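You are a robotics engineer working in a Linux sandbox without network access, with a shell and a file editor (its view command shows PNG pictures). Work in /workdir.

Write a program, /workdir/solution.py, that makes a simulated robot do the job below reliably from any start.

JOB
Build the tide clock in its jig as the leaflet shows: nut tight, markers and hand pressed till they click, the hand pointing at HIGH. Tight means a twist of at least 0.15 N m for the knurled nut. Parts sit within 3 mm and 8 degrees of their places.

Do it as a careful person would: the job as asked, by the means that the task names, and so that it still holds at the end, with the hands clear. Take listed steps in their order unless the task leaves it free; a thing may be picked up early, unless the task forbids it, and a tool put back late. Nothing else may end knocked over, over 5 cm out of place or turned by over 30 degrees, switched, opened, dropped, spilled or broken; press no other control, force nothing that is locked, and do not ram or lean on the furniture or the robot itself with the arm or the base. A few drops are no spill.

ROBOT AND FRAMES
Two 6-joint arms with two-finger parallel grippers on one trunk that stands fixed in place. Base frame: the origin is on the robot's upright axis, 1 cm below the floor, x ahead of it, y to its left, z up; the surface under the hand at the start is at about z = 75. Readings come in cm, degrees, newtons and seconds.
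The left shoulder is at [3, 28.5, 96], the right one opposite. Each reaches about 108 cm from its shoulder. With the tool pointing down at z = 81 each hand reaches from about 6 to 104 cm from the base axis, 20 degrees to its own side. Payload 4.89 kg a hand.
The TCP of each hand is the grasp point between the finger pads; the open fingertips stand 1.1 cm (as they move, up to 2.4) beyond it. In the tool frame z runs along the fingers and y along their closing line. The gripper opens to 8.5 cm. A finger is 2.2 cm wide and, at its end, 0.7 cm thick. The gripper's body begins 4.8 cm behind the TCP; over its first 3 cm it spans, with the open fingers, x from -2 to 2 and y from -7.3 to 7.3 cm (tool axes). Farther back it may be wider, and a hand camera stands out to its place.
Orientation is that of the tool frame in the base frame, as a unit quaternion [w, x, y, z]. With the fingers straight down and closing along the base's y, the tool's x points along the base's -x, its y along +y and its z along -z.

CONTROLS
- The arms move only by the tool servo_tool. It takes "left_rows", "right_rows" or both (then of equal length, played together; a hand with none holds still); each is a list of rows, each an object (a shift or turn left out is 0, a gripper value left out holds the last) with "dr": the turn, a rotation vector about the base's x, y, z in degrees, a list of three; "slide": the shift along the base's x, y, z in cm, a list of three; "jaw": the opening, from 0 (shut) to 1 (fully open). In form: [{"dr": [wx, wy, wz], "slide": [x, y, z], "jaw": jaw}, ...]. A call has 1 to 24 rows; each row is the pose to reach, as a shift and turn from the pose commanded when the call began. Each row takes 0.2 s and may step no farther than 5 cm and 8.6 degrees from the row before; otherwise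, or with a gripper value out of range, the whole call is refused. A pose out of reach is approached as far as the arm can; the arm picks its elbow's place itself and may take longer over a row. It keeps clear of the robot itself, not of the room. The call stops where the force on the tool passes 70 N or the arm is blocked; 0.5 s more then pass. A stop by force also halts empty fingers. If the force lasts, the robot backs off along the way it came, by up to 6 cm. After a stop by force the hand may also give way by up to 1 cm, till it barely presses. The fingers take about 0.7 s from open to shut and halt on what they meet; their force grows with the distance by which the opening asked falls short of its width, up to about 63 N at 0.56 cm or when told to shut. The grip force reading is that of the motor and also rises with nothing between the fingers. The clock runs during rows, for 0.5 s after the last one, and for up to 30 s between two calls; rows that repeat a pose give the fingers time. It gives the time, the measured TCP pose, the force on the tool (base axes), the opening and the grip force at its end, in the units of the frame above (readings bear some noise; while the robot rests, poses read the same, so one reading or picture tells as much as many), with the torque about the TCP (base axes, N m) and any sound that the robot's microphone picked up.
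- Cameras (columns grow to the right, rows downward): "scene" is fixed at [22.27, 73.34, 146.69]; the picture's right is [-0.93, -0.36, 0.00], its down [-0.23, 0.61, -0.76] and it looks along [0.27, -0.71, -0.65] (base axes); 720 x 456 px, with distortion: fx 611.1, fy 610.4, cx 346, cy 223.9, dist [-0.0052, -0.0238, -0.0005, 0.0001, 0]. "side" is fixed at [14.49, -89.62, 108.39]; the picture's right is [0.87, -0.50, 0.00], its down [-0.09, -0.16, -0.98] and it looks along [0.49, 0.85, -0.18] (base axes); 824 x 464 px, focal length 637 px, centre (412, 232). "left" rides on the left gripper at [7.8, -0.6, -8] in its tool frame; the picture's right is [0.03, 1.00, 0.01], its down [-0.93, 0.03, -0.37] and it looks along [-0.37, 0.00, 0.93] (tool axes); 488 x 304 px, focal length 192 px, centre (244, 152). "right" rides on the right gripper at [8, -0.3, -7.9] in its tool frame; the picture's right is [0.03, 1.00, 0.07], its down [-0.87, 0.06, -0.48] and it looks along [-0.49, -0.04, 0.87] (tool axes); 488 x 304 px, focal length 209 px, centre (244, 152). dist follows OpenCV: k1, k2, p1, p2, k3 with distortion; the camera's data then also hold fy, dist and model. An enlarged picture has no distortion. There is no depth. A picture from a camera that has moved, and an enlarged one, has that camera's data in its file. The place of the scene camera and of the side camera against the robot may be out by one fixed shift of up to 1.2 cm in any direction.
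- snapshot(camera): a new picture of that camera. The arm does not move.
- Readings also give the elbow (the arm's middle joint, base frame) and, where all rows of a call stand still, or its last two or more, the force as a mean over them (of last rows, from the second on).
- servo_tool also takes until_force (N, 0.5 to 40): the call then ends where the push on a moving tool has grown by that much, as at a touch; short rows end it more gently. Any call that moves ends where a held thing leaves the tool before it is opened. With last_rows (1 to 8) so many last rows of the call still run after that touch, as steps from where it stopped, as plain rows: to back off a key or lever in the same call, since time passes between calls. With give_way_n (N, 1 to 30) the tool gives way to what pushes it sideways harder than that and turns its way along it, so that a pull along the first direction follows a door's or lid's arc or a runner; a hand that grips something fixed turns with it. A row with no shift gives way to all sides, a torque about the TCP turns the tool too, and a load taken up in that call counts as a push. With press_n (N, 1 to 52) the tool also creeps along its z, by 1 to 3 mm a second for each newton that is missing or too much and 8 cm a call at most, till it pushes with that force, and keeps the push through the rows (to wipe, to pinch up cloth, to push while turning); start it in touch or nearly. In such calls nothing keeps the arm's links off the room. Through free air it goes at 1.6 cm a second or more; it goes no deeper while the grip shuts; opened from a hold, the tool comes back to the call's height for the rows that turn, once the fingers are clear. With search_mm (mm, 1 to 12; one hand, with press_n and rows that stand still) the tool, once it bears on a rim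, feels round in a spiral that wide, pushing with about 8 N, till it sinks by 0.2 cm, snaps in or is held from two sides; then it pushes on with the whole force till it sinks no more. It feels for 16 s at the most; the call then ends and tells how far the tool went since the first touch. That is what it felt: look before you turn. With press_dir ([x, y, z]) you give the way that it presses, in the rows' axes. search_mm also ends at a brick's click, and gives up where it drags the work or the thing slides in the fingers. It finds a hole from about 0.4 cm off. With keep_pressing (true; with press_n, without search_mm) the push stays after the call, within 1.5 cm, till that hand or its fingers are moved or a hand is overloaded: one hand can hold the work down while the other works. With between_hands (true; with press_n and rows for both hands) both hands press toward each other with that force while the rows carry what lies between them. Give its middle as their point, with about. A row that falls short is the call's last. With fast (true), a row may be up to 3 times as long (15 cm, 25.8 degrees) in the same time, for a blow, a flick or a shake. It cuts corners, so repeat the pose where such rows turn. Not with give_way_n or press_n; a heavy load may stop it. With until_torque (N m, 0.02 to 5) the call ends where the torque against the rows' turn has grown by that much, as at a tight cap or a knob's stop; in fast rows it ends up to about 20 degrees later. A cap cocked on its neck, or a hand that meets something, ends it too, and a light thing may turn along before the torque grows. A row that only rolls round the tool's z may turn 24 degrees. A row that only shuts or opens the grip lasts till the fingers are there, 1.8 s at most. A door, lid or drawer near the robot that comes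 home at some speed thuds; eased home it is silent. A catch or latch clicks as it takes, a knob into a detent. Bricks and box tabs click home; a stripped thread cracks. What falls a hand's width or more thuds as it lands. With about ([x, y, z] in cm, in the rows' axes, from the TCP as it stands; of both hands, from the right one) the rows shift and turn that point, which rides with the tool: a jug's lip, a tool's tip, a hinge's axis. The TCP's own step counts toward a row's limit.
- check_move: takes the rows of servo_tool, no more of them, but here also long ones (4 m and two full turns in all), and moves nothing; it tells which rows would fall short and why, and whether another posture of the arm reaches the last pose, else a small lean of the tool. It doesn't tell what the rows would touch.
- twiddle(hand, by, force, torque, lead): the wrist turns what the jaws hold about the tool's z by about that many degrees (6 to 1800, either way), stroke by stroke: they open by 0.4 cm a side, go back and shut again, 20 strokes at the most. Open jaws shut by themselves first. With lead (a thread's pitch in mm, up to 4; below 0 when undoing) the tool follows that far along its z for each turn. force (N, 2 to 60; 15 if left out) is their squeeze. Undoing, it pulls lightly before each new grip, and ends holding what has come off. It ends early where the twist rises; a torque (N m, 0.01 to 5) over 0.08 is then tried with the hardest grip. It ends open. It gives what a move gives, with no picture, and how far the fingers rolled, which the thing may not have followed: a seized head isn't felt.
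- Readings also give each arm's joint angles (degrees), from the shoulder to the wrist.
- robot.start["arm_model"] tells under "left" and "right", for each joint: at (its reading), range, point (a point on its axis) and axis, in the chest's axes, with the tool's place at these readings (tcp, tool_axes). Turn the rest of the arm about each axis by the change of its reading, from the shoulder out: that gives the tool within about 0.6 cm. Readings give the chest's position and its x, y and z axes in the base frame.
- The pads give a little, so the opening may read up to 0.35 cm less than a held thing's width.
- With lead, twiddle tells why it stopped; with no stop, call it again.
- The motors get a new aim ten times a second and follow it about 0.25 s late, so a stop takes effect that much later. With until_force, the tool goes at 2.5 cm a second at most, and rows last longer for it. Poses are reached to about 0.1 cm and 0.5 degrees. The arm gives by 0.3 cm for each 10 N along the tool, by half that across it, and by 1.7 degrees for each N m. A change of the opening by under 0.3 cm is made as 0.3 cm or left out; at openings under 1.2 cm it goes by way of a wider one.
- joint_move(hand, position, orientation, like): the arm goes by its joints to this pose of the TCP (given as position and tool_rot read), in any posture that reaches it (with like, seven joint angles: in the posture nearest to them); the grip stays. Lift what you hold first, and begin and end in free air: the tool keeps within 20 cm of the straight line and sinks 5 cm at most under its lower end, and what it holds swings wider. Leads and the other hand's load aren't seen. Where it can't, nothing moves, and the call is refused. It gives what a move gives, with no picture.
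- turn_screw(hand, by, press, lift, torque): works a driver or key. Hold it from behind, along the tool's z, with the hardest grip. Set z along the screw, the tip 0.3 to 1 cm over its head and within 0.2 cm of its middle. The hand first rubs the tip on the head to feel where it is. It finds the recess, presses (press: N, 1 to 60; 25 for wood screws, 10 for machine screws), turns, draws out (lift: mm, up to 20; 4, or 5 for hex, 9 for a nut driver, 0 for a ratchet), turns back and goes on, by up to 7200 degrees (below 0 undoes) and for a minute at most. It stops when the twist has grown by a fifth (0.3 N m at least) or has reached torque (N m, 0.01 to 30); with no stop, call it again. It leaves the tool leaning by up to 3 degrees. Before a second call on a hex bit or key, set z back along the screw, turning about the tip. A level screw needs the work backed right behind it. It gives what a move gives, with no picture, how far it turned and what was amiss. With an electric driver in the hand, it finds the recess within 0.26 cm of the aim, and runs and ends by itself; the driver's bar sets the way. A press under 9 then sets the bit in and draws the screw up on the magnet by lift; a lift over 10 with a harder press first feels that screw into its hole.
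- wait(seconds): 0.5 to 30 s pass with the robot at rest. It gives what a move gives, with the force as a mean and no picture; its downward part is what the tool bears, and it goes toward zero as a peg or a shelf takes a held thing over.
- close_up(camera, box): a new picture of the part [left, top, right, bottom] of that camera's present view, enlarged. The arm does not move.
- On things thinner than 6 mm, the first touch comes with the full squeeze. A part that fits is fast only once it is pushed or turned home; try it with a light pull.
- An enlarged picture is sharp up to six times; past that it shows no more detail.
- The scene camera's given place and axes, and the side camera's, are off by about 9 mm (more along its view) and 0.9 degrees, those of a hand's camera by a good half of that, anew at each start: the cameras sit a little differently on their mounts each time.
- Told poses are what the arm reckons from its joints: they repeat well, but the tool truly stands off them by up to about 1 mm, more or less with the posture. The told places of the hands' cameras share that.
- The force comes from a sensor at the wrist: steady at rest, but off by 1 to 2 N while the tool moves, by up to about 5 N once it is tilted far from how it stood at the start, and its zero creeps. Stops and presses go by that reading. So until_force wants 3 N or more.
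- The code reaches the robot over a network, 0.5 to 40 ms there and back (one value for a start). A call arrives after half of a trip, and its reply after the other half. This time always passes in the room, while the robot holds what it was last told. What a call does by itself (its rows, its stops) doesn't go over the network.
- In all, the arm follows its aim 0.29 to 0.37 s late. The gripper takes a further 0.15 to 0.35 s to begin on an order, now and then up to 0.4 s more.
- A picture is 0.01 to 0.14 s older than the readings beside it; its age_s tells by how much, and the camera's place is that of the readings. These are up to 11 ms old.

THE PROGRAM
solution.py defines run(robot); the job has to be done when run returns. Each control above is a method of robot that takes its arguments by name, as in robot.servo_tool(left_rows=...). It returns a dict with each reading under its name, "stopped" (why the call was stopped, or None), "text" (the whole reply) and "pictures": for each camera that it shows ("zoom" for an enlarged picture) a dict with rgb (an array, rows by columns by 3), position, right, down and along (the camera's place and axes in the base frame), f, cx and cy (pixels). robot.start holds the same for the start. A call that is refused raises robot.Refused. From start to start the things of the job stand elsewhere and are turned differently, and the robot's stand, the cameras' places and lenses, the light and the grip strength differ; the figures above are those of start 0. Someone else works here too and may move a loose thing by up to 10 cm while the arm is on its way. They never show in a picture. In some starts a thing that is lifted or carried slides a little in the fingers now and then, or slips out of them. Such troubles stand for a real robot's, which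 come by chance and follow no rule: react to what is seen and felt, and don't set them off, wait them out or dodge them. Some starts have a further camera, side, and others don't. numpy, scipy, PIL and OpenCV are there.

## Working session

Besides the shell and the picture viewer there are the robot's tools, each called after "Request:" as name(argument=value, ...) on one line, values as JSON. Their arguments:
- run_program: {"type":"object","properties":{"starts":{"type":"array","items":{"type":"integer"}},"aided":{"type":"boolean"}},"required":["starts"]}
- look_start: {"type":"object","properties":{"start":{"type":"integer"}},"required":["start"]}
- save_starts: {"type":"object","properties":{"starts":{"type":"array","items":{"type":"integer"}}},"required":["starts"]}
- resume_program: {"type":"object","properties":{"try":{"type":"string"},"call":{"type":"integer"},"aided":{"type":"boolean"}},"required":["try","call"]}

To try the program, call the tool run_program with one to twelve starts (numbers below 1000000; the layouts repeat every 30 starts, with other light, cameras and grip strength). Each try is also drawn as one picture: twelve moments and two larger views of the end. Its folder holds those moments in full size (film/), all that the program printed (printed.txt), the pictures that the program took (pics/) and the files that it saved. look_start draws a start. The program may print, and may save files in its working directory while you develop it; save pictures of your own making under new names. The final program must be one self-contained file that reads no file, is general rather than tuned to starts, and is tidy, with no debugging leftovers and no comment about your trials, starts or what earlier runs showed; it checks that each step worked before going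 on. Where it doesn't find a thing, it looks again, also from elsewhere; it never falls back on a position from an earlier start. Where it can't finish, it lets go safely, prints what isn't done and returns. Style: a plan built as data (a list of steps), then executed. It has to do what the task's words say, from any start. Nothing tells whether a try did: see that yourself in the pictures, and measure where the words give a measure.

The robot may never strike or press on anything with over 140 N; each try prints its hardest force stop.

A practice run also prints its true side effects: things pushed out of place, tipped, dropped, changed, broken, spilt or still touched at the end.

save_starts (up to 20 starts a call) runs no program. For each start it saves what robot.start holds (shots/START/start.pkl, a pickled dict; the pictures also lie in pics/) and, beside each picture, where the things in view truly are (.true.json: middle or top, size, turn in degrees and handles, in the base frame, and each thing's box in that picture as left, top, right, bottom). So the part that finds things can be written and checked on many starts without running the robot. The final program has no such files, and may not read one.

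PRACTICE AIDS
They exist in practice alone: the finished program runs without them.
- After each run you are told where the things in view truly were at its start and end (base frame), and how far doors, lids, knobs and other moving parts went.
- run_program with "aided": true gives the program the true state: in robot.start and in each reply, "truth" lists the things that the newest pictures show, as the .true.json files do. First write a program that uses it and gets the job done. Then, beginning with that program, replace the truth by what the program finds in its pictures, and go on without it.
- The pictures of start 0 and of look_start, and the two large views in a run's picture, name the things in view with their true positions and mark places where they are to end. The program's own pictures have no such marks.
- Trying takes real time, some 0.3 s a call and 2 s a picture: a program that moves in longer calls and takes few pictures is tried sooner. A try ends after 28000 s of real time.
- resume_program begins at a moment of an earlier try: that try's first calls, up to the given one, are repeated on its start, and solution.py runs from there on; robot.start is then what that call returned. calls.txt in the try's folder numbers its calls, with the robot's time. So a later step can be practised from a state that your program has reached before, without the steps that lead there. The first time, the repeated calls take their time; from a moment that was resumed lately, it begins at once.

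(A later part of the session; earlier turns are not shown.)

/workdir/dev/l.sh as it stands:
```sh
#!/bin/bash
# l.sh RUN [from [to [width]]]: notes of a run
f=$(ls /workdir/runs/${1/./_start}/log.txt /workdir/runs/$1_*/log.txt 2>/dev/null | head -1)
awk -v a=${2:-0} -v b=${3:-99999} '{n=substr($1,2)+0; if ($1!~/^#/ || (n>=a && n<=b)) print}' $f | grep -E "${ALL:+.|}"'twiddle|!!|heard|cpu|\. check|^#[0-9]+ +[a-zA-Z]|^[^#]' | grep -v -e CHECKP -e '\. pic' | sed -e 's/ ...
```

View /workdir/v/m.png

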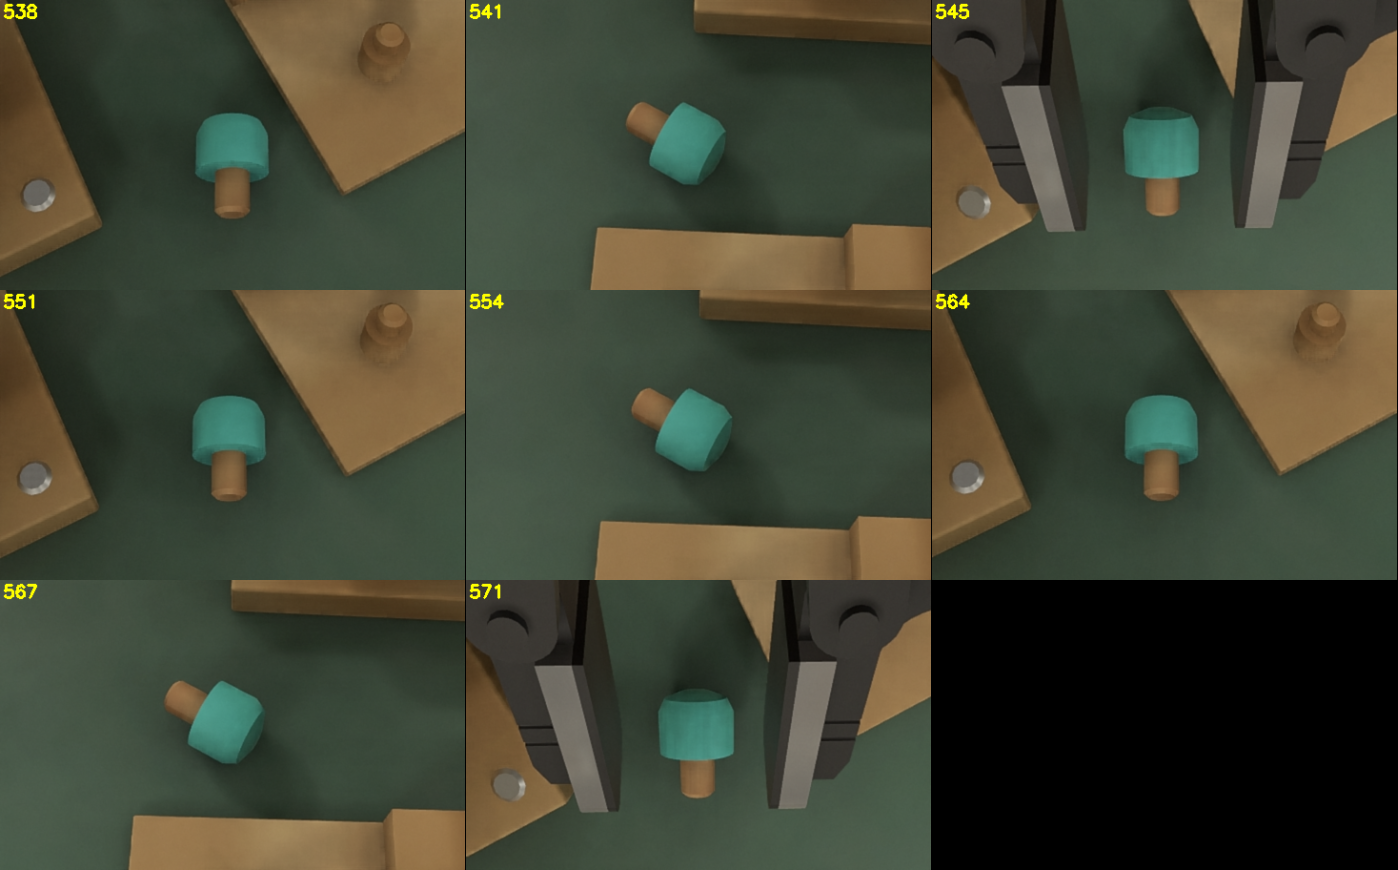

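```bash
cd /workdir; for f in runs/0{2[3-9],3[0-9],4[0-9]}_*/log.txt; do grep -q "DROPPED" $f && continue; r=$(basename $(dirname $f)); grep -o "Setback('[^']*')" $f | sed "s/^/$r /"; done | sed -E 's/(blue|aqua|green|white|brown) marker/marker/' | awk '{r=$1; $1=""; a[$0]=a[$0]" "substr(r,1,3)"."substr(r,10)} END{for(k in a) print k, a[k]}' | sort | cut -c1-260; python dev/k8.py 39 2>&1 | tail -40
```

```text
 Setback('a part was lost or stopped while it was carried')  025.56
 Setback('no smooth path for the right arm')  025.56 025.56 025.56
 Setback('the clock does not lie right down in the jig')  037.78 037.78 037.78 037.78 037.78 037.78 037.78 038.78
 Setback('the fingers met something beside the marker')  029.68 029.68 036.80 036.80 039.84 039.84 039.92 043.101 043.101 043.98
 Setback('the hand did not click')  036.78 036.78 036.78 036.78
 Setback('the hand is no longer where it was')  036.81
 Setback('the hand is not seen on the spindle')  036.78 036.78 036.78
 Setback('the hands cannot both get at the dial')  025.57 025.57 025.57
 Setback('the left arm was stopped on its way')  039.84 039.88
 Setback('the marker did not click')  029.67
 Setback('the marker is no longer where it was')  029.60 029.60 036.74 036.77 036.77 036.77 039.84 039.90
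 Setback('the marker was not gripped')  029.68 036.79 039.88 043.98
 Setback('the movement is no longer where it was')  029.62 036.77 043.98
 Setback('the nut is no longer where it was')  036.73
 Setback('the right arm was stopped on its way')  029.67
dial find        n  40 med 0.93 low 0.69(040.34) 0.83(043.94) 0.83(041.43) 0.85(040.35)  high 1.01(039.88) 1.01(040.31) 1.05(043.96)
jig? find        n  39 med 0.94 low 0.83(041.45) 0.85(039.88) 0.86(040.38) 0.87(043.99)  high 0.97(043.96) 0.97(040.31) 1.00(043.95)
unrest           n  66 med 0.02 low 0.01(040.39) 0.01(041.45) 0.01(043.97) 0.02(039.85)  high 0.04(039.83) 0.04(040.33) 0.06(040.37)
jig find         n  39 med 0.95 low 0.82(041.45) 0.86(040.34) 0.87(043.94) 0.87(040.38)  high 0.98(040.37) 0.98(040.36) 0.98(039.91)
leaflet find     n  39 med 0.99 low 0.29(040.38) 0.88(039.85) 0.90(040.36) 0.93(039.88)  high 1.00(041.43) 1.00(041.45) 1.00(043.101)
reads            n  38 med 1.00 low 1.00(039.78) 1.00(039.83) 1.00(039.84) 1.00(039.85)  high 1.00(043.97) 1.00(043.98) 1.00(043.99)
movement find    n 257 med 0.40 low 0.09(040.35) 0.10(040.35) 0.10(040.35) 0.10(040.35)  high 0.91(043.95) 0.91(041.43) 0.96(041.43)
grip             n 427 med -0.02 low -0.52(043.98) -0.47(041.31) -0.47(041.31) -0.47(041.31)  high 0.74(043.97) 0.74(043.97) 0.76(043.95)
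regauge share    n 334 med 0.91 low 0.52(040.38) 0.57(039.83) 0.62(039.88) 0.63(040.33)  high 1.00(043.98) 1.00(043.99) 1.00(043.99)
mov xy           n  33 med 0.05 low 0.01(039.88) 0.01(039.93) 0.01(040.40) 0.02(039.85)  high 0.11(040.34) 0.14(039.84) 0.23(040.33)
mov z            n  33 med -0.11 low -0.22(039.85) -0.21(039.89) -0.21(040.40) -0.19(039.78)  high 0.03(042.31) 0.06(040.38) 0.18(040.33)
mov tilt         n  33 med 0.70 low 0.20(041.43) 0.30(040.40) 0.40(039.90) 0.40(041.41)  high 1.50(039.83) 1.50(040.38) 3.70(040.33)
mov share        n  33 med 0.85 low 0.72(041.44) 0.72(043.98) 0.74(039.85) 0.74(040.36)  high 0.89(041.42) 0.89(043.103) 0.90(043.102)
dial measured    n  70 med 0.97 low 0.16(039.89) 0.63(039.92) 0.76(043.101) 0.77(043.99)  high 1.00(039.88) 1.00(039.89) 1.00(043.99)
dial in view     n  42 med 0.98 low 0.85(039.91) 0.88(039.83) 0.90(039.90) 0.90(039.84)  high 1.00(043.95) 1.00(043.96) 1.00(043.96)
dial in view off n  42 med 0.06 low 0.02(039.92) 0.02(043.103) 0.02(043.97) 0.02(043.99)  high 0.16(043.98) 0.19(039.85) 0.19(039.85)
dial xy          n  20 med 0.04 low 0.01(039.89) 0.01(039.91) 0.02(043.100) 0.02(043.98)  high 0.07(043.96) 0.08(039.83) 0.09(039.93)
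dial z           n  20 med 0.03 low -0.08(043.103) -0.07(039.89) -0.03(039.78) -0.02(039.93)  high 0.10(039.91) 0.10(043.98) 0.17(039.83)
dial yaw         n  20 med 0.00 low -0.50(039.91) -0.20(043.100) -0.20(043.96) -0.20(043.97)  high 0.20(039.84) 0.20(039.89) 0.60(039.78)
dial tilt        n  20 med 0.00 low 0.00(039.78) 0.00(039.83) 0.00(039.84) 0.00(039.85)  high 0.00(043.97) 0.00(043.98) 0.00(043.99)
rack find        n  20 med 0.99 low 0.97(043.95) 0.98(039.83) 0.98(043.97) 0.99(043.103)  high 1.00(043.102) 1.00(043.96) 1.00(043.98)
washer share     n  20 med 0.88 low 0.72(039.91) 0.80(039.93) 0.80(043.94) 0.83(039.85)  high 0.94(043.99) 0.94(043.95) 0.95(043.96)
washer off       n  20 med 0.07 low 0.02(043.94) 0.04(043.101) 0.04(043.95) 0.04(043.99)  high 0.10(039.84) 0.11(043.98) 0.13(039.85)
proud            n 225 med 0.06 low -0.09(043.97) -0.08(043.97) -0.07(039.91) -0.07(039.92)  high 0.13(039.89) 0.13(039.92) 0.13(043.101)
pressed          n 225 med -0.06 low -0.13(039.91) -0.12(039.83) -0.12(043.96) -0.12(043.96)  high 0.00(039.78) 0.01(039.92) 0.03(043.101)
hand share       n  64 med 0.99 low 0.84(039.93) 0.87(039.91) 0.87(039.85) 0.88(043.96)  high 1.00(043.98) 1.00(043.99) 1.00(043.99)
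```

```bash
cd /workdir; grep -B5 -A3 "stopped on its way" runs/039_start88/log.txt | cut -c1-300; grep -B5 -A3 "stopped on its way" runs/029_start67/log.txt | cut -c1-300; grep -B3 -A12 "dial measured.* 0.1[0-9][0-9]$" runs/039_start89/log.txt | cut -c1-200; grep -h "nut top\|hub top" runs/039_*/log.txt runs/043_*/log.txt | awk '{print $2,$4}' | sort | tr '\n' ' '
```

```text
#734   . check left hand would fall short: row 21, 22, 23, 24 (row 21: the arm would meet the other arm; short by 1.7 cm and 2.0 degrees; no clear posture reaches the last pose from here; it does with the tool turne
#735   . check left hand would fall short: row 20, 21, 22, 23, 24 (row 20: the arm would meet the other arm; short by 1.7 cm and 2.0 degrees; no clear posture reaches the last pose from here; it does with the tool t
#736   . check left hand would fall short: row 20, 21, 22, 23, 24 (row 20: the arm would meet the other arm; short by 1.9 cm and 2.0 degrees; no clear posture reaches the last pose from here; it does with the tool t
#737   . check left hand would fall short: row 19, 20, 21, 22, 23, 24 (row 19: the arm would meet the other arm; short by 2.2 cm and 3.0 degrees; no clear posture reaches the last pose from here; it does with the to
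#739 !!  . t1200.6   L[ 30.14 -25.53  84.44] F[-0.2 -1.5 -0.9] T[ 0.21 -0.01  0.  ] w8.53 g0.1 {'stopped': 'stopped in row 14 (left hand): the arm was blocked (arm near the other arm)', 'stops so far': 1}
#739 SETBACK press the hand on, pointing at HIGH Setback('the left arm was stopped on its way') fit_hand set_in bring fetch seek examine close_views from_two_sides look hover
#740 !!  . t1201.4   L[ 30.27 -25.38  84.45] F[ 0.3  0.1 -0.8] T[0.   0.04 0.01] w8.53 g0.0 {'stops so far': 1}
#741 !!  . t1203.3   L[ 30.28 -25.35  88.44] F[ 0.6 -0.5 -1. ] T[ 0.11  0.1  -0.01] w8.53 g0.2 {'stops so far': 1}
#742   . check left hand would fall short: row 11, 12, 13, 14, 15, 16, 17, 18, 19, 20, 21, 22, 23, 24 (row 11: the arm would meet the other arm; short by 0.6 cm and 5.0 degrees; no clear posture reaches the last pos
#563 !!  . t852.9   R[56.17  3.81 85.19] F[ 0.9 -0.2  0. ] T[ 0.01  0.11 -0.01] w0.0 g41.0 {'stops so far': '1, the hardest at 86 N'}
#563 SETBACK press the aqua marker in at 4 o'clock Setback('the aqua marker did not click') fit_marker press_home
#564 !!  . t854.1   R[56.16  3.81 85.2 ] F[ 1.  -0.3 -0.2] T[ 0.02  0.14 -0.01] w0.6 g0.0 {'stops so far': '1, the hardest at 86 N'}
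#565 !!  . t856.0   R[56.2   3.82 89.18] F[ 0.9 -0.3 -0.5] T[0.03 0.14 0.  ] w0.6 g0.1 {'stops so far': '1, the hardest at 86 N'}
#567 !!  . t858.1   R[53.33  8.89 90.34] F[ 0.9 -0.5 -0.2] T[ 0.08  0.1  -0.01] w8.47 g0.0 {'stops so far': '1, the hardest at 86 N'}
#567 SETBACK press the aqua marker in at 4 o'clock Setback('the right arm was stopped on its way') recover is_at_seat look hover
#569 !!  . t859.2   R[53.1   8.84 89.29] F[ 0.8 -0.5  0.2] T[ 0.08  0.1  -0.01] w8.47 g0.0 {'stops so far': '1, the hardest at 86 N'}
#570   . pic right
#570 stands marker [ 0.15 -0.11  0.  ] 0.119
#84   . pic left
#86   . t104.6   L[62.96 25.95 92.73] F[ 0.  -0.4  0. ] T[0.04 0.   0.02] w8.53 g0.0 
#87   . pic left
#87 dial measured left <[63.26 25.62 79.82] axis100 tilt16.1> 0.161
#89   . t107.9   L[ 52.96  26.58 122.79] F[-0.4  0.1  0.2] T[-0.04 -0.05 -0.01] w8.53 g0.1 
#90   . pic left
#91   . pic left
#91 dial <[65.79 24.43 78.08] yaw-5.2 tilt0.0> 0.921 1
#93   . t111.3   L[65.34 24.35 92.61] F[-0.6 -0.4  0. ] T[ 0.05 -0.08  0.01] w8.53 g0.0 
#94   . pic left
#96   . t115.5   L[65.93 24.27 92.56] F[-0.9  0.5  0.1] T[-0.09 -0.12  0.  ] w8.53 g0.1 
#97   . pic left
#97 dial measured left <[65.64 24.42 78.63] yaw-5.4 tilt0.3> 1.000
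#97 dial off <[ 3.29 15.53  1.4 ] yaw-7.1 tilt0.0>
#100 dial plan 7.526 0 5 <[76.97 23.36 82.27] yaw174.6 tilt168.0> <[54.35 25.49 83.36] yaw-5.4 tilt170.0>
#102   . t118.0   L[76.93 23.32 82.22] F[-0.5  0.9  0.7] T[-0.14 -0.08  0.03] w7.04 g0.1 
hub -0.039 hub -0.050 hub -0.070 hub -0.070 hub -0.079 hub -0.081 hub -0.088 hub -0.090 hub -0.091 hub -0.094 hub -0.100 hub -0.107 hub -0.107 hub -0.108 hub -0.117 hub -0.128 hub -0.138 hub -0.138 hub -0.146 hub -0.150 nut 0.090 nut 0.107 nut 0.111 nut 0.116 nut 0.118 nut 0.118 nut 0.119 nut 0.119 nut 0.119 nut 0.120 nut 0.122 nut 0.124 nut 0.126 nut 0.127 nut 0.128 nut 0.128 nut 0.130 nut 0.136 nut 0.140 nut 0.143 
```

```bash
cd /workdir; ALL=1 dev/l.sh 031.64 278 286 230; ALL=1 dev/l.sh 032.64 314 322 330;  ALL=1 dev/l.sh 032.64 332 338 330; cat dev/stress.py
```

```text
#279 . t391.6 R[ 57.78 -15.97 78.61] F[-0.2 0. 0.5] T[ 0. -0.02 -0.01] w2.89 g0.0 
#280 . t394.2 {'until_force': 4} R[ 57.81 -15.97 76.57] F[-0.4 0.3 0.8] T[-0.03 -0.05 0.02] w2.89 g0.1 {'stopped': 'stopped in row 10 (right hand): FORCE'}
#281 . t395.3 R[ 57.83 -15.94 76.56] F[-5.9 -1.3 22.2] T[-0.11 0.11 0.01] w2.92 g3.9 
#281 TRY 0 0.900 one
#282 . t397.2 R[ 57.87 -15.95 76.81] F[-5.3 -2.3 25.8] T[-0.03 0.11 0.01] w1.26 g2.5 
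#283 . t399.1 R[ 57.85 -15.98 76.82] F[0.7 0.6 4.2] T[-0.01 -0.11 0. ] w1.18 g0.0 
#284 . t400.1 R[ 57.86 -15.97 77.43] F[-0.3 0.1 -0.1] T[-0.04 -0.03 -0.01] w1.48 g0.0 {'stopped': 'stopped in row 4 (right hand): the held thing left the tool'}
#285 RESULT 0 0.900 one 1.480
#286 . t401.6 R[ 57.85 -15.96 76.82] F[-0.7 -0.3 3.3] T[0.05 0.01 0.01] w1.48 g0.0 
#314 made out washer <[ 57.74 -15.96 74.26] yaw0.0 tilt0.0> 0.810 [0.03 0.01]
#316 !! . t440.9 R[ 57.75 -15.93 78.63] F[-0.5 0.2 0.9] T[-0.03 -0.07 0. ] w2.33 g0.0 {'stops so far': '1, the hardest at 70 N'}
#317 !! . t443.5 {'until_force': 4} R[ 57.73 -15.93 76.6 ] F[-1.1 0.9 1. ] T[-0.14 -0.16 -0.02] w2.33 g0.1 {'stopped': 'stopped in row 10 (right hand): FORCE', 'stops so far': '1, the hardest at 70 N'}
#318 !! . t446.8 R[ 57.77 -15.91 76.59] F[-12. -0.9 42.2] T[-0.07 0.25 -0.03] w2.26 g7.3 {'stops so far': '1, the hardest at 70 N'}
#319 !! . t447.9 R[ 57.83 -15.91 76.74] F[-9. -2.2 45.5] T[-0.2 0.32 0. ] w1.7 g6.7 {'stops so far': '1, the hardest at 70 N'}
#320 !! . t451.3 R[ 57.71 -15.99 77.13] F[0.1 0.7 0.2] T[-0.12 0.01 -0.02] w2.0 g1.3 {'stopped': 'stopped in row 16 (right hand): the held thing left the tool', 'stops so far': '1, the hardest at 70 N'}
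#321 RESULT 0 1.700 2.330 [1.876] z78.63 F0.9 w2.33 g0.0 | z76.60 F1.0 w2.33 g0.1 | z76.59 F42.2 w2.26 g7.3 | z76.74 F45.5 w1.7 g6.7 | z77.13 F0.2 w2.0 g1.3 now the measured one
#322 !! . t452.6 R[ 57.75 -15.93 76.78] F[0.4 1.2 2.9] T[-0.11 -0.05 0. ] w1.96 g0.1 {'stops so far': '1, the hardest at 70 N'}
#332 !! . t463.9 R[ 57.81 -15.9 78.68] F[-0.1 -0.1 0.8] T[0.03 0. 0.01] w2.33 g0.1 {'stops so far': '1, the hardest at 70 N'}
#333 !! . t466.7 {'until_force': 4} R[ 57.78 -15.9 76.58] F[-1.1 -0.5 1.4] T[ 0.07 -0.12 0.01] w2.33 g0.0 {'stopped': 'stopped in row 11 (right hand): FORCE', 'stops so far': '1, the hardest at 70 N'}
#334 !! . t469.4 R[ 57.81 -15.86 76.56] F[-8.1 -3. 42. ] T[-0.05 0.32 0. ] w2.41 g5.6 {'stops so far': '1, the hardest at 70 N'}
#335 !! . t470.6 R[ 57.93 -15.82 76.74] F[-4.2 0.8 44.8] T[-0.34 0.52 -0.04] w1.63 g16.1 {'stops so far': '1, the hardest at 70 N'}
#336 !! . t473.9 R[ 57.76 -15.93 76.89] F[0.3 0.5 0.1] T[-0.03 0.05 0.01] w1.66 g0.1 {'stopped': 'stopped in row 15 (right hand): the held thing left the tool', 'stops so far': '1, the hardest at 70 N'}
#337 RESULT 0 1.700 2.330 [1.676] z78.68 F0.8 w2.33 g0.1 | z76.58 F1.4 w2.33 g0.0 | z76.56 F42.0 w2.41 g5.6 | z76.74 F44.8 w1.63 g16.1 | z76.89 F0.1 w1.66 g0.1 now the measured one
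#338 !! . t475.2 R[ 57.75 -15.93 76.81] F[-2.2 0.4 9.9] T[-0.19 0.16 -0.02] w1.7 g1.3 {'stops so far': '1, the hardest at 70 N'}

# ---- dev stress: emulate drops and slides
import sys as _sys
_RNG=[None]; _DONE=set()
def _rng(bench):
    if _RNG[0] is None: _RNG[0]=np.random.default_rng(int(abs(bench.jig.p[0])*1000))
    return _RNG[0]
_DROPS={'nut':(0.3,1.0),'white marker':(0.85,1.0),'hand':(0.1,1.0),'brown marker':(0.1,0.9),'green marker':(0.6,1.0)}
_SLID={'blue marker','aqua marker','green marker','hand','nut','movement'}
_hover=Bench.hover
def _hover2(self,arm,poses,height,opening=None):
    p=arm.held
    if p and p.name in _DROPS and p.name not in _DONE and _sys._getframe(1).f_code.co_name=='bring':
        _DONE.add(p.name)
        goal=poses[0].shifted(height*Z)
        corners=next(self.route(arm,goal,arm.opening))
        way=arm.through(corners,2.0)
        f=_rng(self).uniform(*_DROPS[p.name])
        way=way[:max(1,int(f*len(way)))]
        self.rig.play({arm:way+way[-1:]})
        w=arm.opening
        arm.set_jaws(w+0.7);arm.set_jaws(w-0.5)
        note('DROPPED',p.name,f,arm.pose)
        raise Setback('dropped')
    return _hover(self,arm,poses,height,opening)
Bench.hover=_hover2
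_take=take;_stands=stands_there
def take(bench,part,grasp):
    global stands_there
    if part.name in _SLID and grasp.onward and _rng(bench).random()<0.6:
        s=_rng(bench).uniform(0.3,0.52)
        note('SLIDE',part.name,s)
        part.pose=part.pose.shifted(s*Z);grasp=grasp._replace(pose=grasp.pose.shifted(s*Z))
        stands_there=lambda *a:True
    try: return _take(bench,part,grasp)
    finally: stands_there=_stands
```

```bash
cd /workdir; rm -rf src_bak043; cp -r src src_bak043; cd dev && python final.py; cd ..; grep -n "note(\|open(\|pickle\|truth\|start [0-9]" solution.py | head; grep -n "#" solution.py | grep -v "^[0-9]*:# ----" | cut -c1-150; md5sum solution.py
```

```text
undefined set()
unused method hues
 unused method darkness
set() 2439 lines
140:# In cm at size factor 1. The x axis points to HIGH, the z axis up.
142:DIAL_HALF, DIAL_THICK, DIAL_RING, HOLE = 9.0, 1.2, 6.9, 0.445      # from the middle of its face
143:HOURS = ring(DIAL_RING, 0.0, 12) * [1, -1, 1]                       # clockwise from HIGH
148:JIG_HALF, JIG_THICK = 10.84, 1.15                                   # from the middle of its board's top
158:RACK_DEEP, RACK_WIDE, RACK_THICK = 6.8, 8.8, 1.6                    # from the middle of its block's top
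166:CASE_HALF, CASE_HEIGHT, THREAD_TOP, SPINDLE_TOP = 2.8, 1.6, 3.9, 4.87  # from the middle of its foot
167:CASE = box((-2.77, 2.77), (-2.77, 2.77), (0, 1.55))                 # less its rounded edges
177:HEAD_RADIUS, HEAD_HEIGHT, STEM_RADIUS, STEM_LENGTH = 0.85, 1.4, 0.4, 0.95  # from under its head
181:HUB_RADIUS, HUB_HEIGHT = 0.7, 1.37                                  # from the middle of its hub's foot
189:LUMP = lathe((1.1, -1), (1.1, 1))                                   # a loose thing not yet made out
194:KEEP_OUT = [box((36, 90), (-150, 150), (-5, 120)),                  # from the jig: the wall
195:            box((-40, 40), (-150, -56), (-5, 18))]                  # and the neighbour's work
199:LEAFLET_LEAN = 60.0                                                 # from the middle of its foot, x up the sheet
202:PLAN_MIDDLE, PLAN_HALF, PLAN_RING = np.array([5.3, -12.6, 0]), 3.43, 2.2   # its view from above
203:ICONS = [box((18.15,), right + np.array([0, 2.75, 5.5]), (0,)) for right in (1.0, -9.1, -19.1)]  # of the marker steps
1159:# How far a way may swerve inward and upward, in cm.
1344:CALIBRATION = ((32, 0, 0), (22, 70, 30), (22, -70, 30), (15, 0, 12))  # distance, hand's yaw, slant of the view
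1345:PATCHES = ((-12, -20), (10, -24), (0, -42), (-14, 18), (8, 18), (0, 0))  # of the bench, from the jig
1657:    "level",    # the height on the part at which it is gripped
1658:    "dip",      # how far the pads reach below that
1660:    "slant",    # how far from upright the tool may be that sets it in
1661:    "entry",    # the height over its seat at which it may first touch
1662:    "enough"])  # and that from which it finds its seat by itself
1671:OVER_HANGER = 2.0       # from the middle of the case to where a finger clears the hanger
1695:            # The pads' leading corner will be their lowest once the part is turned: hold it back.
1992:SPREAD = 7.0                                # the fingers' opening along the dial's edge
1993:SQUEEZE = 11.0                              # newtons
1994:SAFE_OVERHANG = 2.2                         # how far the dial may be slid on its block
1996:# How far a hand leans outward and along the edge, and how high over the dial's underside its fingers' corners bear.
2157:NUT_START, NUT_TORQUE, THREAD_PITCH = 0.85, 0.25, 1.0   # cm over the dial's face, N m, mm
2158:HAND_LOOSE, HAND_SEAT = 1.57, 1.17                      # cm over the dial's face
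ffb12406107e47dc98b36ddb93b4eb95  solution.py
```

Request:
run_program(starts=[104,105,106,107,108,109,110,111,112,113])

```text
start 104: the program ran to its end; ended at 1139 s after 674 calls; force stops 0; side effects: none; picture: runs/044_start104/film.png
truly, at the start (base frame, cm): clock movement middle [41.5, 14.8, 76.3], turned 163.0 degrees; tide dial middle [55.8, 28.3, 78.8], turned 68.0 degrees; dial washer middle [45.5, -9.0, 75.3], turned 7.0 degrees; sea glass marker middle [56.5, -15.6, 75.6], turned -171.0 degrees; sea glass marker middle [60.3, -10.7, 75.6], turned -2.0 degrees; sea glass marker middle [71.3, -15.0, 74.7], turned -8.0 degrees; sea glass marker middle [38.8, -12.4, 74.7], turned 96.0 degrees; sea glass marker middle [75.8, -20.7, 74.7], turned -11.0 degrees; sea glass marker middle [55.2, -7.1, 75.6], turned 175.0 degrees; sea glass marker middle [55.8, -11.4, 75.6], turned -171.0 degrees; sea glass marker middle [51.3, -12.0, 75.6], turned -130.0 degrees; sea glass marker middle [69.5, -6.6, 74.7], turned -121.0 degrees; sea glass marker middle [52.0, -16.3, 75.6], turned 45.0 degrees; sea glass marker middle [55.7, -2.2, 74.7], turned 109.0 degrees; sea glass marker middle [63.6, -26.9, 74.7], turned -130.0 degrees; knurled nut middle [46.8, -10.7, 74.7], turned 26.0 degrees
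truly, at the end (base frame, cm): clock movement middle [57.5, 9.5, 77.5], turned -94.0 degrees; tide dial middle [56.4, 9.6, 77.2], turned -94.0 degrees; dial washer middle [56.4, 9.6, 77.9], turned 77.0 degrees; sea glass marker middle [63.2, 9.1, 78.0], turned 170.0 degrees; sea glass marker middle [59.4, 3.5, 78.0], turned 10.0 degrees; sea glass marker middle [50.3, 6.6, 78.0], turned 101.0 degrees; sea glass marker middle [56.8, 16.4, 78.0], turned 62.0 degrees; sea glass marker middle [52.6, 3.9, 78.0], turned -149.0 degrees; sea glass marker middle [62.1, 5.8, 78.0], turned -143.0 degrees; sea glass marker middle [49.6, 10.0, 78.0], turned -175.0 degrees; sea glass marker middle [50.8, 13.4, 78.0], turned -88.0 degrees; sea glass marker middle [62.5, 12.6, 78.0], turned 176.0 degrees; sea glass marker middle [56.0, 2.8, 78.0], turned 12.0 degrees; sea glass marker middle [60.2, 15.2, 78.0], turned -115.0 degrees; sea glass marker middle [53.4, 15.7, 78.0], turned -141.0 degrees; knurled nut middle [56.4, 9.6, 78.4], turned 68.0 degrees
The tide clock is built.

start 105: the program ran to its end; ended at 1294 s after 793 calls; force stops 0; side effects: none; picture: runs/044_start105/film.png
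truly, at the start (base frame, cm): clock movement middle [28.5, 8.2, 76.2], turned 88.0 degrees; tide dial middle [46.7, 12.6, 78.5], turned -83.0 degrees; dial washer middle [39.6, -23.3, 75.3], turned 19.0 degrees; sea glass marker middle [46.1, -31.3, 75.6], turned -174.0 degrees; sea glass marker middle [45.3, -16.4, 74.9], turned -174.0 degrees; sea glass marker middle [62.5, -38.2, 74.6], turned 38.0 degrees; sea glass marker middle [29.6, -29.1, 74.6], turned -25.0 degrees; sea glass marker middle [55.2, -25.7, 75.6], turned 5.0 degrees; sea glass marker middle [60.5, -19.2, 74.6], turned -151.0 degrees; sea glass marker middle [50.4, -26.2, 75.6], turned 174.0 degrees; sea glass marker middle [61.9, -32.9, 74.6], turned 76.0 degrees; sea glass marker middle [53.0, -17.5, 74.9], turned -84.0 degrees; sea glass marker middle [50.9, -30.8, 75.6], turned -121.0 degrees; sea glass marker middle [45.7, -26.7, 75.6], turned 152.0 degrees; sea glass marker middle [46.0, -45.0, 74.6], turned -112.0 degrees; knurled nut middle [25.3, -21.6, 74.2], turned -122.0 degrees
truly, at the end (base frame, cm): clock movement middle [48.2, -4.2, 77.5], turned -92.0 degrees; tide dial middle [46.9, -4.1, 77.2], turned -92.0 degrees; dial washer middle [46.9, -4.1, 78.0], turned 28.0 degrees; sea glass marker middle [54.1, -4.3, 78.1], turned -115.0 degrees; sea glass marker middle [40.5, -7.6, 78.1], turned 178.0 degrees; sea glass marker middle [43.1, -10.3, 78.1], turned 149.0 degrees; sea glass marker middle [47.1, 3.1, 78.1], turned -166.0 degrees; sea glass marker middle [53.0, -7.9, 78.1], turned 48.0 degrees; sea glass marker middle [50.3, -10.5, 78.1], turned -16.0 degrees; sea glass marker middle [39.7, -4.0, 78.1], turned -158.0 degrees; sea glass marker middle [43.4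, 2.2, 78.1], turned -109.0 degrees; sea glass marker middle [53.2, -0.7, 78.1], turned -1.0 degrees; sea glass marker middle [46.7, -11.4, 78.1], turned -77.0 degrees; sea glass marker middle [40.7, -0.4, 78.1], turned -164.0 degrees; sea glass marker middle [50.7, 2.0, 78.1], turned -60.0 degrees; knurled nut middle [46.9, -4.1, 78.6], turned -114.0 degrees
The tide clock is built.

start 106: the program ran to its end; ended at 1004 s after 614 calls; force stops 0; side effects: none; picture: runs/044_start106/film.png
truly, at the start (base frame, cm): clock movement middle [43.6, 8.3, 76.6], turned 168.0 degrees; tide dial middle [60.5, 28.6, 79.3], turned -62.0 degrees; dial washer middle [57.6, -5.9, 75.7], turned -178.0 degrees; sea glass marker middle [62.7, -6.5, 76.0], turned -129.0 degrees; sea glass marker middle [61.2, -14.8, 76.0], turned 170.0 degrees; sea glass marker middle [64.8, -19.7, 76.0], turned -161.0 degrees; sea glass marker middle [74.9, -28.9, 75.1], turned -44.0 degrees; sea glass marker middle [65.5, -15.5, 76.0], turned 16.0 degrees; sea glass marker middle [67.0, -7.2, 76.0], turned -119.0 degrees; sea glass marker middle [69.8, -16.3, 76.0], turned 95.0 degrees; sea glass marker middle [66.2, -11.4, 76.0], turned -59.0 degrees; sea glass marker middle [64.5, -1.5, 75.1], turned 56.0 degrees; sea glass marker middle [70.6, -12.2, 76.0], turned -12.0 degrees; sea glass marker middle [61.9, -10.6, 76.0], turned 72.0 degrees; sea glass marker middle [82.5, -23.1, 75.1], turned 9.0 degrees; knurled nut middle [42.5, -4.6, 74.7], turned -27.0 degrees
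truly, at the end (base frame, cm): clock movement middle [63.1, 10.9, 77.8], turned -84.0 degrees; tide dial middle [62.0, 10.8, 77.6], turned -84.0 degrees; dial washer middle [62.0, 10.8, 78.2], turned -160.0 degrees; sea glass marker middle [68.6, 11.6, 78.3], turned -123.0 degrees; sea glass marker middle [68.0, 8.2, 78.3], turned -154.0 degrees; sea glass marker middle [65.9, 5.5, 78.3], turned -156.0 degrees; sea glass marker middle [61.3, 17.4, 78.3], turned -146.0 degrees; sea glass marker middle [59.3, 4.8, 78.3], turned -7.0 degrees; sea glass marker middle [56.7, 6.9, 78.3], turned 173.0 degrees; sea glass marker middle [55.4, 10.1, 78.3], turned 117.0 degrees; sea glass marker middle [58.1, 16.1, 78.3], turned -38.0 degrees; sea glass marker middle [64.6, 16.9, 78.3], turned -53.0 degrees; sea glass marker middle [62.7, 4.3, 78.3], turned -22.0 degrees; sea glass marker middle [55.9, 13.5, 78.3], turned 123.0 degrees; sea glass marker middle [67.3, 14.7, 78.3], turned -83.0 degrees; knurled nut middle [62.0, 10.8, 78.8], turned -161.0 degrees
The tide clock is built.

start 107: the program ran to its end; ended at 1187 s after 759 calls; force stops 0; side effects: none; picture: runs/044_start107/film.png
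truly, at the start (base frame, cm): clock movement middle [35.7, 32.0, 75.8], turned -65.0 degrees; tide dial middle [52.9, 29.0, 78.3], turned 134.0 degrees; dial washer middle [48.1, -4.4, 74.9], turned -169.0 degrees; sea glass marker middle [57.6, -8.1, 75.2], turned -123.0 degrees; sea glass marker middle [41.0, 5.3, 74.3], turned 179.0 degrees; sea glass marker middle [58.8, -31.3, 74.3], turned 98.0 degrees; sea glass marker middle [41.5, -24.6, 74.3], turned -66.0 degrees; sea glass marker middle [57.5, -4.0, 75.2], turned 104.0 degrees; sea glass marker middle [67.2, -1.6, 74.3], turned 85.0 degrees; sea glass marker middle [47.8, -10.0, 74.7], turned 28.0 degrees; sea glass marker middle [69.2, -17.7, 74.3], turned -174.0 degrees; sea glass marker middle [57.6, -12.2, 75.2], turned 148.0 degrees; sea glass marker middle [70.4, -12.8, 74.3], turned 15.0 degrees; sea glass marker middle [53.3, -12.3, 75.2], turned 98.0 degrees; sea glass marker middle [65.8, -27.6, 74.3], turned 147.0 degrees; knurled nut middle [36.2, -5.3, 74.0], turned -133.0 degrees
truly, at the end (base frame, cm): clock movement middle [56.1, 11.8, 77.0], turned -87.0 degrees; tide dial middle [55.0, 11.7, 76.7], turned -87.0 degrees; dial washer middle [54.9, 11.8, 77.4], turned -150.0 degrees; sea glass marker middle [61.5, 12.1, 77.5], turned -150.0 degrees; sea glass marker middle [52.1, 5.9, 77.5], turned -146.0 degrees; sea glass marker middle [58.6, 6.3, 77.5], turned -117.0 degrees; sea glass marker middle [54.6, 18.2, 77.5], turned -146.0 degrees; sea glass marker middle [60.8, 8.8, 77.5], turned 138.0 degrees; sea glass marker middle [49.6, 8.2, 77.5], turned -147.0 degrees; sea glass marker middle [48.5, 11.4, 77.5], turned -55.0 degrees; sea glass marker middle [57.9, 17.6,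 77.5], turned -11.0 degrees; sea glass marker middle [49.2, 14.7, 77.5], turned -162.0 degrees; sea glass marker middle [55.4, 5.3, 77.5], turned 47.0 degrees; sea glass marker middle [51.4, 17.2, 77.5], turned 117.0 degrees; sea glass marker middle [60.4, 15.3, 77.5], turned -27.0 degrees; knurled nut middle [55.0, 11.8, 77.9], turned 38.0 degrees
press the white marker in at 3 o'clock: the white marker was not gripped
press the aqua marker in at 1 o'clock: the aqua marker is no longer where it was
press the green marker in at 7 o'clock: the green marker is no longer where it was
press the green marker in at 8 o'clock: the green marker is no longer where it was
The tide clock is built.

start 108: the program ran to its end; ended at 1109 s after 689 calls; force stops 0; side effects: none; picture: runs/044_start108/film.png
truly, at the start (base frame, cm): clock movement middle [44.5, 27.7, 76.1], turned 176.0 degrees; tide dial middle [61.8, 37.4, 78.5], turned 172.0 degrees; dial washer middle [57.3, -1.9, 75.2], turned -22.0 degrees; sea glass marker middle [66.7, -6.9, 75.4], turned 150.0 degrees; sea glass marker middle [61.7, -10.7, 75.4], turned 32.0 degrees; sea glass marker middle [66.5, -22.2, 74.5], turned 31.0 degrees; sea glass marker middle [57.2, -23.9, 74.5], turned 132.0 degrees; sea glass marker middle [79.4, -11.5, 74.5], turned 2.0 degrees; sea glass marker middle [62.2, -6.4, 75.4], turned -179.0 degrees; sea glass marker middle [67.2, -2.6, 75.4], turned 29.0 degrees; sea glass marker middle [66.2, -11.2, 75.4], turned 23.0 degrees; sea glass marker middle [68.5, 2.3, 74.5], turned 43.0 degrees; sea glass marker middle [71.2, -7.4, 75.4], turned -11.0 degrees; sea glass marker middle [45.9, 13.2, 74.5], turned 104.0 degrees; sea glass marker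 middle [73.3, -23.1, 74.5], turned 32.0 degrees; knurled nut middle [49.4, 3.9, 74.1], turned 87.0 degrees
truly, at the end (base frame, cm): clock movement middle [62.9, 13.8, 77.3], turned -87.0 degrees; tide dial middle [61.7, 13.7, 77.0], turned -87.0 degrees; dial washer middle [61.6, 13.7, 77.7], turned -6.0 degrees; sea glass marker middle [68.5, 14.1, 77.8], turned 138.0 degrees; sea glass marker middle [67.8, 10.7, 77.8], turned 87.0 degrees; sea glass marker middle [56.0, 10.0, 77.8], turned -43.0 degrees; sea glass marker middle [61.3, 20.6, 77.8], turned 136.0 degrees; sea glass marker middle [58.6, 7.7, 77.8], turned -147.0 degrees; sea glass marker middle [65.4, 8.0, 77.8], turned -161.0 degrees; sea glass marker middle [54.9, 13.4, 77.8], turned 48.0 degrees; sea glass marker middle [55.6, 16.8, 77.8], turned 72.0 degrees; sea glass marker middle [67.4, 17.5, 77.8], turned 155.0 degrees; sea glass marker middle [62.1, 6.9, 77.8], turned 8.0 degrees; sea glass marker middle [57.9, 19.5, 77.8], turned 111.0 degrees; sea glass marker middle [64.8, 19.8, 77.8], turned -174.0 degrees; knurled nut middle [61.7, 13.7, 78.3], turned 124.0 degrees
set the movement into the jig: the left arm was stopped on its way
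The tide clock is built.

start 109: the program ran to its end; ended at 1012 s after 648 calls; force stops 0; side effects: none; picture: runs/044_start109/film.png
truly, at the start (base frame, cm): clock movement middle [33.9, 22.7, 76.8], turned 72.0 degrees; tide dial middle [52.0, 22.8, 79.4], turned -176.0 degrees; dial washer middle [28.0, -18.0, 75.9], turned 1.0 degrees; sea glass marker middle [42.7, -17.1, 76.2], turned -5.0 degrees; sea glass marker middle [33.7, -26.2, 76.2], turned 172.0 degrees; sea glass marker middle [46.0, -38.2, 75.2], turned -80.0 degrees; sea glass marker middle [59.7, -36.8, 75.2], turned -4.0 degrees; sea glass marker middle [49.9, -15.4, 75.2], turned -94.0 degrees; sea glass marker middle [33.4, -17.3, 76.2], turned 146.0 degrees; sea glass marker middle [38.1, -17.2, 76.2], turned 12.0 degrees; sea glass marker middle [38.2, -21.6, 76.2], turned -28.0 degrees; sea glass marker middle [38.3, -26.0, 76.2], turned -175.0 degrees; sea glass marker middle [57.1, -11.8, 75.2], turned 59.0 degrees; sea glass marker middle [33.6, -21.7, 76.2], turned 35.0 degrees; sea glass marker middle [49.7, -27.9, 75.2], turned 6.0 degrees; knurled nut middle [29.4, -27.6, 75.2], turned -38.0 degrees
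truly, at the end (base frame, cm): clock movement middle [47.0, 1.1, 78.0], turned -89.0 degrees; tide dial middle [45.8, 1.1, 77.8], turned -89.0 degrees; dial washer middle [45.8, 1.1, 78.5], turned 17.0 degrees; sea glass marker middle [52.8, 1.2, 78.6], turned 12.0 degrees; sea glass marker middle [49.4, -4.9, 78.6], turned 160.0 degrees; sea glass marker middle [39.9, -2.5, 78.6], turned -46.0 degrees; sea glass marker middle [46.0, -5.9, 78.6], turned -43.0 degrees; sea glass marker middle [42.5, -5.0, 78.6], turned 146.0 degrees; sea glass marker middle [51.9, -2.3, 78.6], turned 163.0 degrees; sea glass marker middle [38.9, 0.9, 78.6], turned -2.0 degrees; sea glass marker middle [42.3, 7.0, 78.6], turned -42.0 degrees; sea glass marker middle [49.2, 7.1, 78.6], turned -173.0 degrees; sea glass marker middle [45.7, 8.0, 78.6], turned 46.0 degrees; sea glass marker middle [39.8, 4.4, 78.6], turned 66.0 degrees; sea glass marker middle [51.8, 4.6, 78.6], turned 121.0 degrees; knurled nut middle [45.8, 1.1, 79.0], turned 168.0 degrees
The tide clock is built.

start 110: the program ran to its end; ended at 1151 s after 764 calls; force stops 0; side effects: none; picture: runs/044_start110/film.png
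truly, at the start (base frame, cm): clock movement middle [40.8, 26.2, 75.9], turned 60.0 degrees; tide dial middle [59.8, 24.0, 78.1], turned -95.0 degrees; dial washer middle [47.9, -17.1, 74.9], turned -35.0 degrees; sea glass marker middle [58.5, -19.4, 75.2], turned -116.0 degrees; sea glass marker middle [52.5, -22.7, 75.2], turned -163.0 degrees; sea glass marker middle [50.0, -39.8, 74.2], turned 162.0 degrees; sea glass marker middle [60.1, -42.0, 74.2], turned -109.0 degrees; sea glass marker middle [57.3, -23.9, 75.2], turned -161.0 degrees; sea glass marker middle [56.1, -15.3, 74.6], turned -98.0 degrees; sea glass marker middle [56.2, -28.5, 75.2], turned -134.0 degrees; sea glass marker middle [61.0, -29.7, 75.2], turned -124.0 degrees; sea glass marker middle [63.1, -14.6, 74.2], turned -60.0 degrees; sea glass marker middle [51.4, -27.3, 75.2], turned 76.0 degrees; sea glass marker middle [54.4, -13.9, 74.2], turned -91.0 degrees; sea glass marker middle [71.0, -28.2, 74.2], turned -63.0 degrees; knurled nut middle [37.9, -23.3, 73.8], turned 110.0 degrees
truly, at the end (base frame, cm): clock movement middle [57.5, -0.9, 77.2], turned -94.0 degrees; tide dial middle [56.2, -0.9, 77.0], turned -95.0 degrees; dial washer middle [56.2, -0.8, 77.7], turned -27.0 degrees; sea glass marker middle [63.7, -1.5, 77.8], turned -120.0 degrees; sea glass marker middle [62.4, -5.1, 77.8], turned -123.0 degrees; sea glass marker middle [52.0, -7.0, 77.8], turned -177.0 degrees; sea glass marker middle [56.8, 6.6, 77.8], turned -155.0 degrees; sea glass marker middle [59.4, -7.6, 77.8], turned -136.0 degrees; sea glass marker middle [56.1, -15.3, 74.6], turned -98.0 degrees; sea glass marker middle [48.8, -0.2, 77.8], turned -138.0 degrees; sea glass marker middle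 [61.0, -29.7, 75.2], turned -124.0 degrees; sea glass marker middle [63.1, -14.6, 74.2], turned -60.0 degrees; sea glass marker middle [55.6, -8.3, 77.8], turned 71.0 degrees; sea glass marker middle [54.4, -13.8, 74.2], turned -92.0 degrees; sea glass marker middle [71.0, -28.2, 74.2], turned -63.0 degrees; knurled nut middle [56.2, -0.8, 78.3], turned -6.0 degrees
press the green marker in at 5 o'clock: the fingers met something beside the green marker
press the green marker in at 5 o'clock: the fingers met something beside the green marker
press the green marker in at 5 o'clock: the fingers met something beside the green marker
press the green marker in at 5 o'clock: the fingers met something beside the green marker
press the green marker in at 5 o'clock: the fingers met something beside the green marker
press the green marker in at 5 o'clock: the fingers met something beside the green marker
press the green marker in at 5 o'clock: the fingers met something beside the green marker
Stopped: could not press the green marker in at 5 o'clock. Not done: press the green marker in at 5 o'clock; press the aqua marker in at 7 o'clock; press the aqua marker in at 8 o'clock; press the aqua marker in at 10 o'clock; press the aqua marker in at 11 o'clock; press the hand on, pointing at HIGH; check that the clock lies in the jig; check the finished clock.

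start 111: the program ran to its end; ended at 1050 s after 679 calls; force stops 0; side effects: none; picture: runs/044_start111/film.png
truly, at the start (base frame, cm): clock movement middle [37.1, -6.9, 76.1], turned 25.0 degrees; tide dial middle [47.4, 26.5, 78.8], turned 52.0 degrees; dial washer middle [45.4, -18.1, 75.2], turned 25.0 degrees; sea glass marker middle [59.9, -19.5, 75.4], turned -176.0 degrees; sea glass marker middle [51.2, -21.0, 75.4], turned -112.0 degrees; sea glass marker middle [63.8, -34.4, 74.5], turned 150.0 degrees; sea glass marker middle [50.9, -34.6, 74.5], turned 131.0 degrees; sea glass marker middle [54.8, -16.0, 75.4], turned -80.0 degrees; sea glass marker middle [62.3, -10.1, 74.5], turned -92.0 degrees; sea glass marker middle [55.6, -20.2, 75.4], turned 38.0 degrees; sea glass marker middle [50.5, -16.8, 75.4], turned -143.0 degrees; sea glass marker middle [56.3, -24.4, 75.4], turned -116.0 degrees; sea glass marker middle [60.7, -23.6, 75.4], turned 124.0 degrees; sea glass marker middle [46.1, -26.5, 74.9], turned 68.0 degrees; sea glass marker middle [55.8, -35.0, 74.5], turned 125.0 degrees; knurled nut middle [37.2, -21.5, 74.2], turned -137.0 degrees
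truly, at the end (base frame, cm): clock movement middle [53.4, 1.5, 77.2], turned -89.0 degrees; tide dial middle [52.2, 1.5, 77.0], turned -88.0 degrees; dial washer middle [52.3, 1.5, 77.7], turned 40.0 degrees; sea glass marker middle [58.9, 1.7, 77.8], turned -105.0 degrees; sea glass marker middle [58.1, -1.6, 77.8], turned -110.0 degrees; sea glass marker middle [49.1, -4.3, 77.8], turned 167.0 degrees; sea glass marker middle [52.1, 8.2, 77.8], turned 90.0 degrees; sea glass marker middle [55.7, -4.1, 77.8], turned -63.0 degrees; sea glass marker middle [46.6, -1.9, 77.8], turned 2.0 degrees; sea glass marker middle [45.6, 1.4, 77.8], turned 10.0 degrees; sea glass marker middle [46.4, 4.7, 77.8], turned -103.0 degrees; sea glass marker middle [48.8, 7.2, 77.8], turned -84.0 degrees; sea glass marker middle [52.4, -5.1, 77.8], turned 141.0 degrees; sea glass marker middle [57.9, 5.0, 77.8], turned -2.0 degrees; sea glass marker middle [55.4, 7.4, 77.8], turned -13.0 degrees; knurled nut middle [52.3, 1.5, 78.2], turned -149.0 degrees
The tide clock is built.

start 112: the program ran to its end; ended at 970 s after 620 calls; force stops 0; side effects: none; picture: runs/044_start112/film.png
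truly, at the start (base frame, cm): clock movement middle [40.7, 14.0, 77.3], turned 151.0 degrees; tide dial middle [57.8, 19.1, 79.7], turned -9.0 degrees; dial washer middle [41.4, -29.3, 76.3], turned -20.0 degrees; sea glass marker middle [47.0, -28.0, 76.6], turned 140.0 degrees; sea glass marker middle [48.4, -37.4, 76.6], turned -152.0 degrees; sea glass marker middle [65.2, -47.9, 75.6], turned -34.0 degrees; sea glass marker middle [35.6, -47.3, 75.6], turned -80.0 degrees; sea glass marker middle [64.7, -34.9, 75.6], turned -42.0 degrees; sea glass marker middle [54.9, -22.3, 76.0], turned -112.0 degrees; sea glass marker middle [43.5, -34.3, 76.0], turned -64.0 degrees; sea glass marker middle [57.5, -31.2, 76.6], turned 151.0 degrees; sea glass marker middle [62.1, -24.4, 75.6], turned 122.0 degrees; sea glass marker middle [52.6, -31.9, 76.6], turned -97.0 degrees; sea glass marker middle [53.3, -36.6, 76.6], turned -157.0 degrees; sea glass marker middle [47.1, -52.0, 75.6], turned 153.0 degrees; knurled nut middle [42.0, -38.9, 75.6], turned -45.0 degrees
truly, at the end (base frame, cm): clock movement middle [53.4, -8.9, 78.6], turned -94.0 degrees; tide dial middle [52.1, -8.8, 78.4], turned -94.0 degrees; dial washer middle [52.1, -8.8, 79.1], turned 3.0 degrees; sea glass marker middle [59.5, -9.4, 79.2], turned 162.0 degrees; sea glass marker middle [58.3, -13.0, 79.2], turned -96.0 degrees; sea glass marker middle [47.9, -15.0, 79.2], turned -154.0 degrees; sea glass marker middle [52.7, -1.4, 79.2], turned 41.0 degrees; sea glass marker middle [55.3, -15.5, 79.2], turned -64.0 degrees; sea glass marker middle [45.4, -12.0, 79.2], turned 109.0 degrees; sea glass marker middle [44.7, -8.3, 79.2], turned 56.0 degrees; sea glass marker middle [48.9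, -2.1, 79.2], turned 178.0 degrees; sea glass marker middle [58.8, -5.6, 79.2], turned 87.0 degrees; sea glass marker middle [51.6, -16.2, 79.2], turned -56.0 degrees; sea glass marker middle [45.9, -4.6, 79.2], turned -100.0 degrees; sea glass marker middle [56.3, -2.7, 79.2], turned -64.0 degrees; knurled nut middle [52.1, -8.8, 79.7], turned -111.0 degrees
The tide clock is built.

start 113: the program ran to its end; ended at 1051 s after 677 calls; force stops 0; side effects: none; picture: runs/044_start113/film.png
truly, at the start (base frame, cm): clock movement middle [36.4, 11.2, 77.3], turned -82.0 degrees; tide dial middle [41.2, 45.3, 80.0], turned -60.0 degrees; dial washer middle [46.7, -0.7, 76.4], turned 24.0 degrees; sea glass marker middle [57.2, -7.3, 76.6], turned -172.0 degrees; sea glass marker middle [56.7, -3.2, 76.6], turned -13.0 degrees; sea glass marker middle [51.8, -20.7, 75.7], turned -99.0 degrees; sea glass marker middle [52.1, -16.2, 75.7], turned 9.0 degrees; sea glass marker middle [68.3, -9.0, 75.7], turned 11.0 degrees; sea glass marker middle [57.4, 6.5, 75.7], turned -114.0 degrees; sea glass marker middle [62.1, -10.9, 76.6], turned 22.0 degrees; sea glass marker middle [52.3, -3.8, 76.6], turned -107.0 degrees; sea glass marker middle [63.7, 10.2, 75.7], turned 124.0 degrees; sea glass marker middle [61.0, -2.6, 76.6], turned -111.0 degrees; sea glass marker middle [49.8, 5.7, 75.7], turned 140.0 degrees; sea glass marker middle [52.9, -7.9, 76.6], turned 20.0 degrees; knurled nut middle [33.7, -5.0, 75.4], turned -1.0 degrees
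truly, at the end (base frame, cm): clock movement middle [51.2, 17.7, 78.4], turned -85.0 degrees; tide dial middle [50.2, 17.6, 78.2], turned -85.0 degrees; dial washer middle [50.1, 17.6, 78.8], turned 26.0 degrees; sea glass marker middle [56.7, 18.2, 78.9], turned 177.0 degrees; sea glass marker middle [56.1, 14.8, 78.9], turned 22.0 degrees; sea glass marker middle [44.8, 13.7, 78.9], turned -41.0 degrees; sea glass marker middle [49.5, 24.1, 78.9], turned -71.0 degrees; sea glass marker middle [47.4, 11.6, 78.9], turned 109.0 degrees; sea glass marker middle [54.0, 12.2, 78.9], turned 155.0 degrees; sea glass marker middle [43.6, 16.9, 78.9], turned 58.0 degrees; sea glass marker middle [44.2, 20.3, 78.9], turned -101.0 degrees; sea glass marker middle [55.5, 21.4, 78.9], turned -109.0 degrees; sea glass marker middle [50.8, 11.0, 78.9], turned -104.0 degrees; sea glass marker middle [52.9, 23.5, 78.9], turned -24.0 degrees; sea glass marker middle [46.4, 22.9, 78.9], turned 25.0 degrees; knurled nut middle [50.1, 17.6, 79.4], turned -62.0 degrees
The tide clock is built.
```

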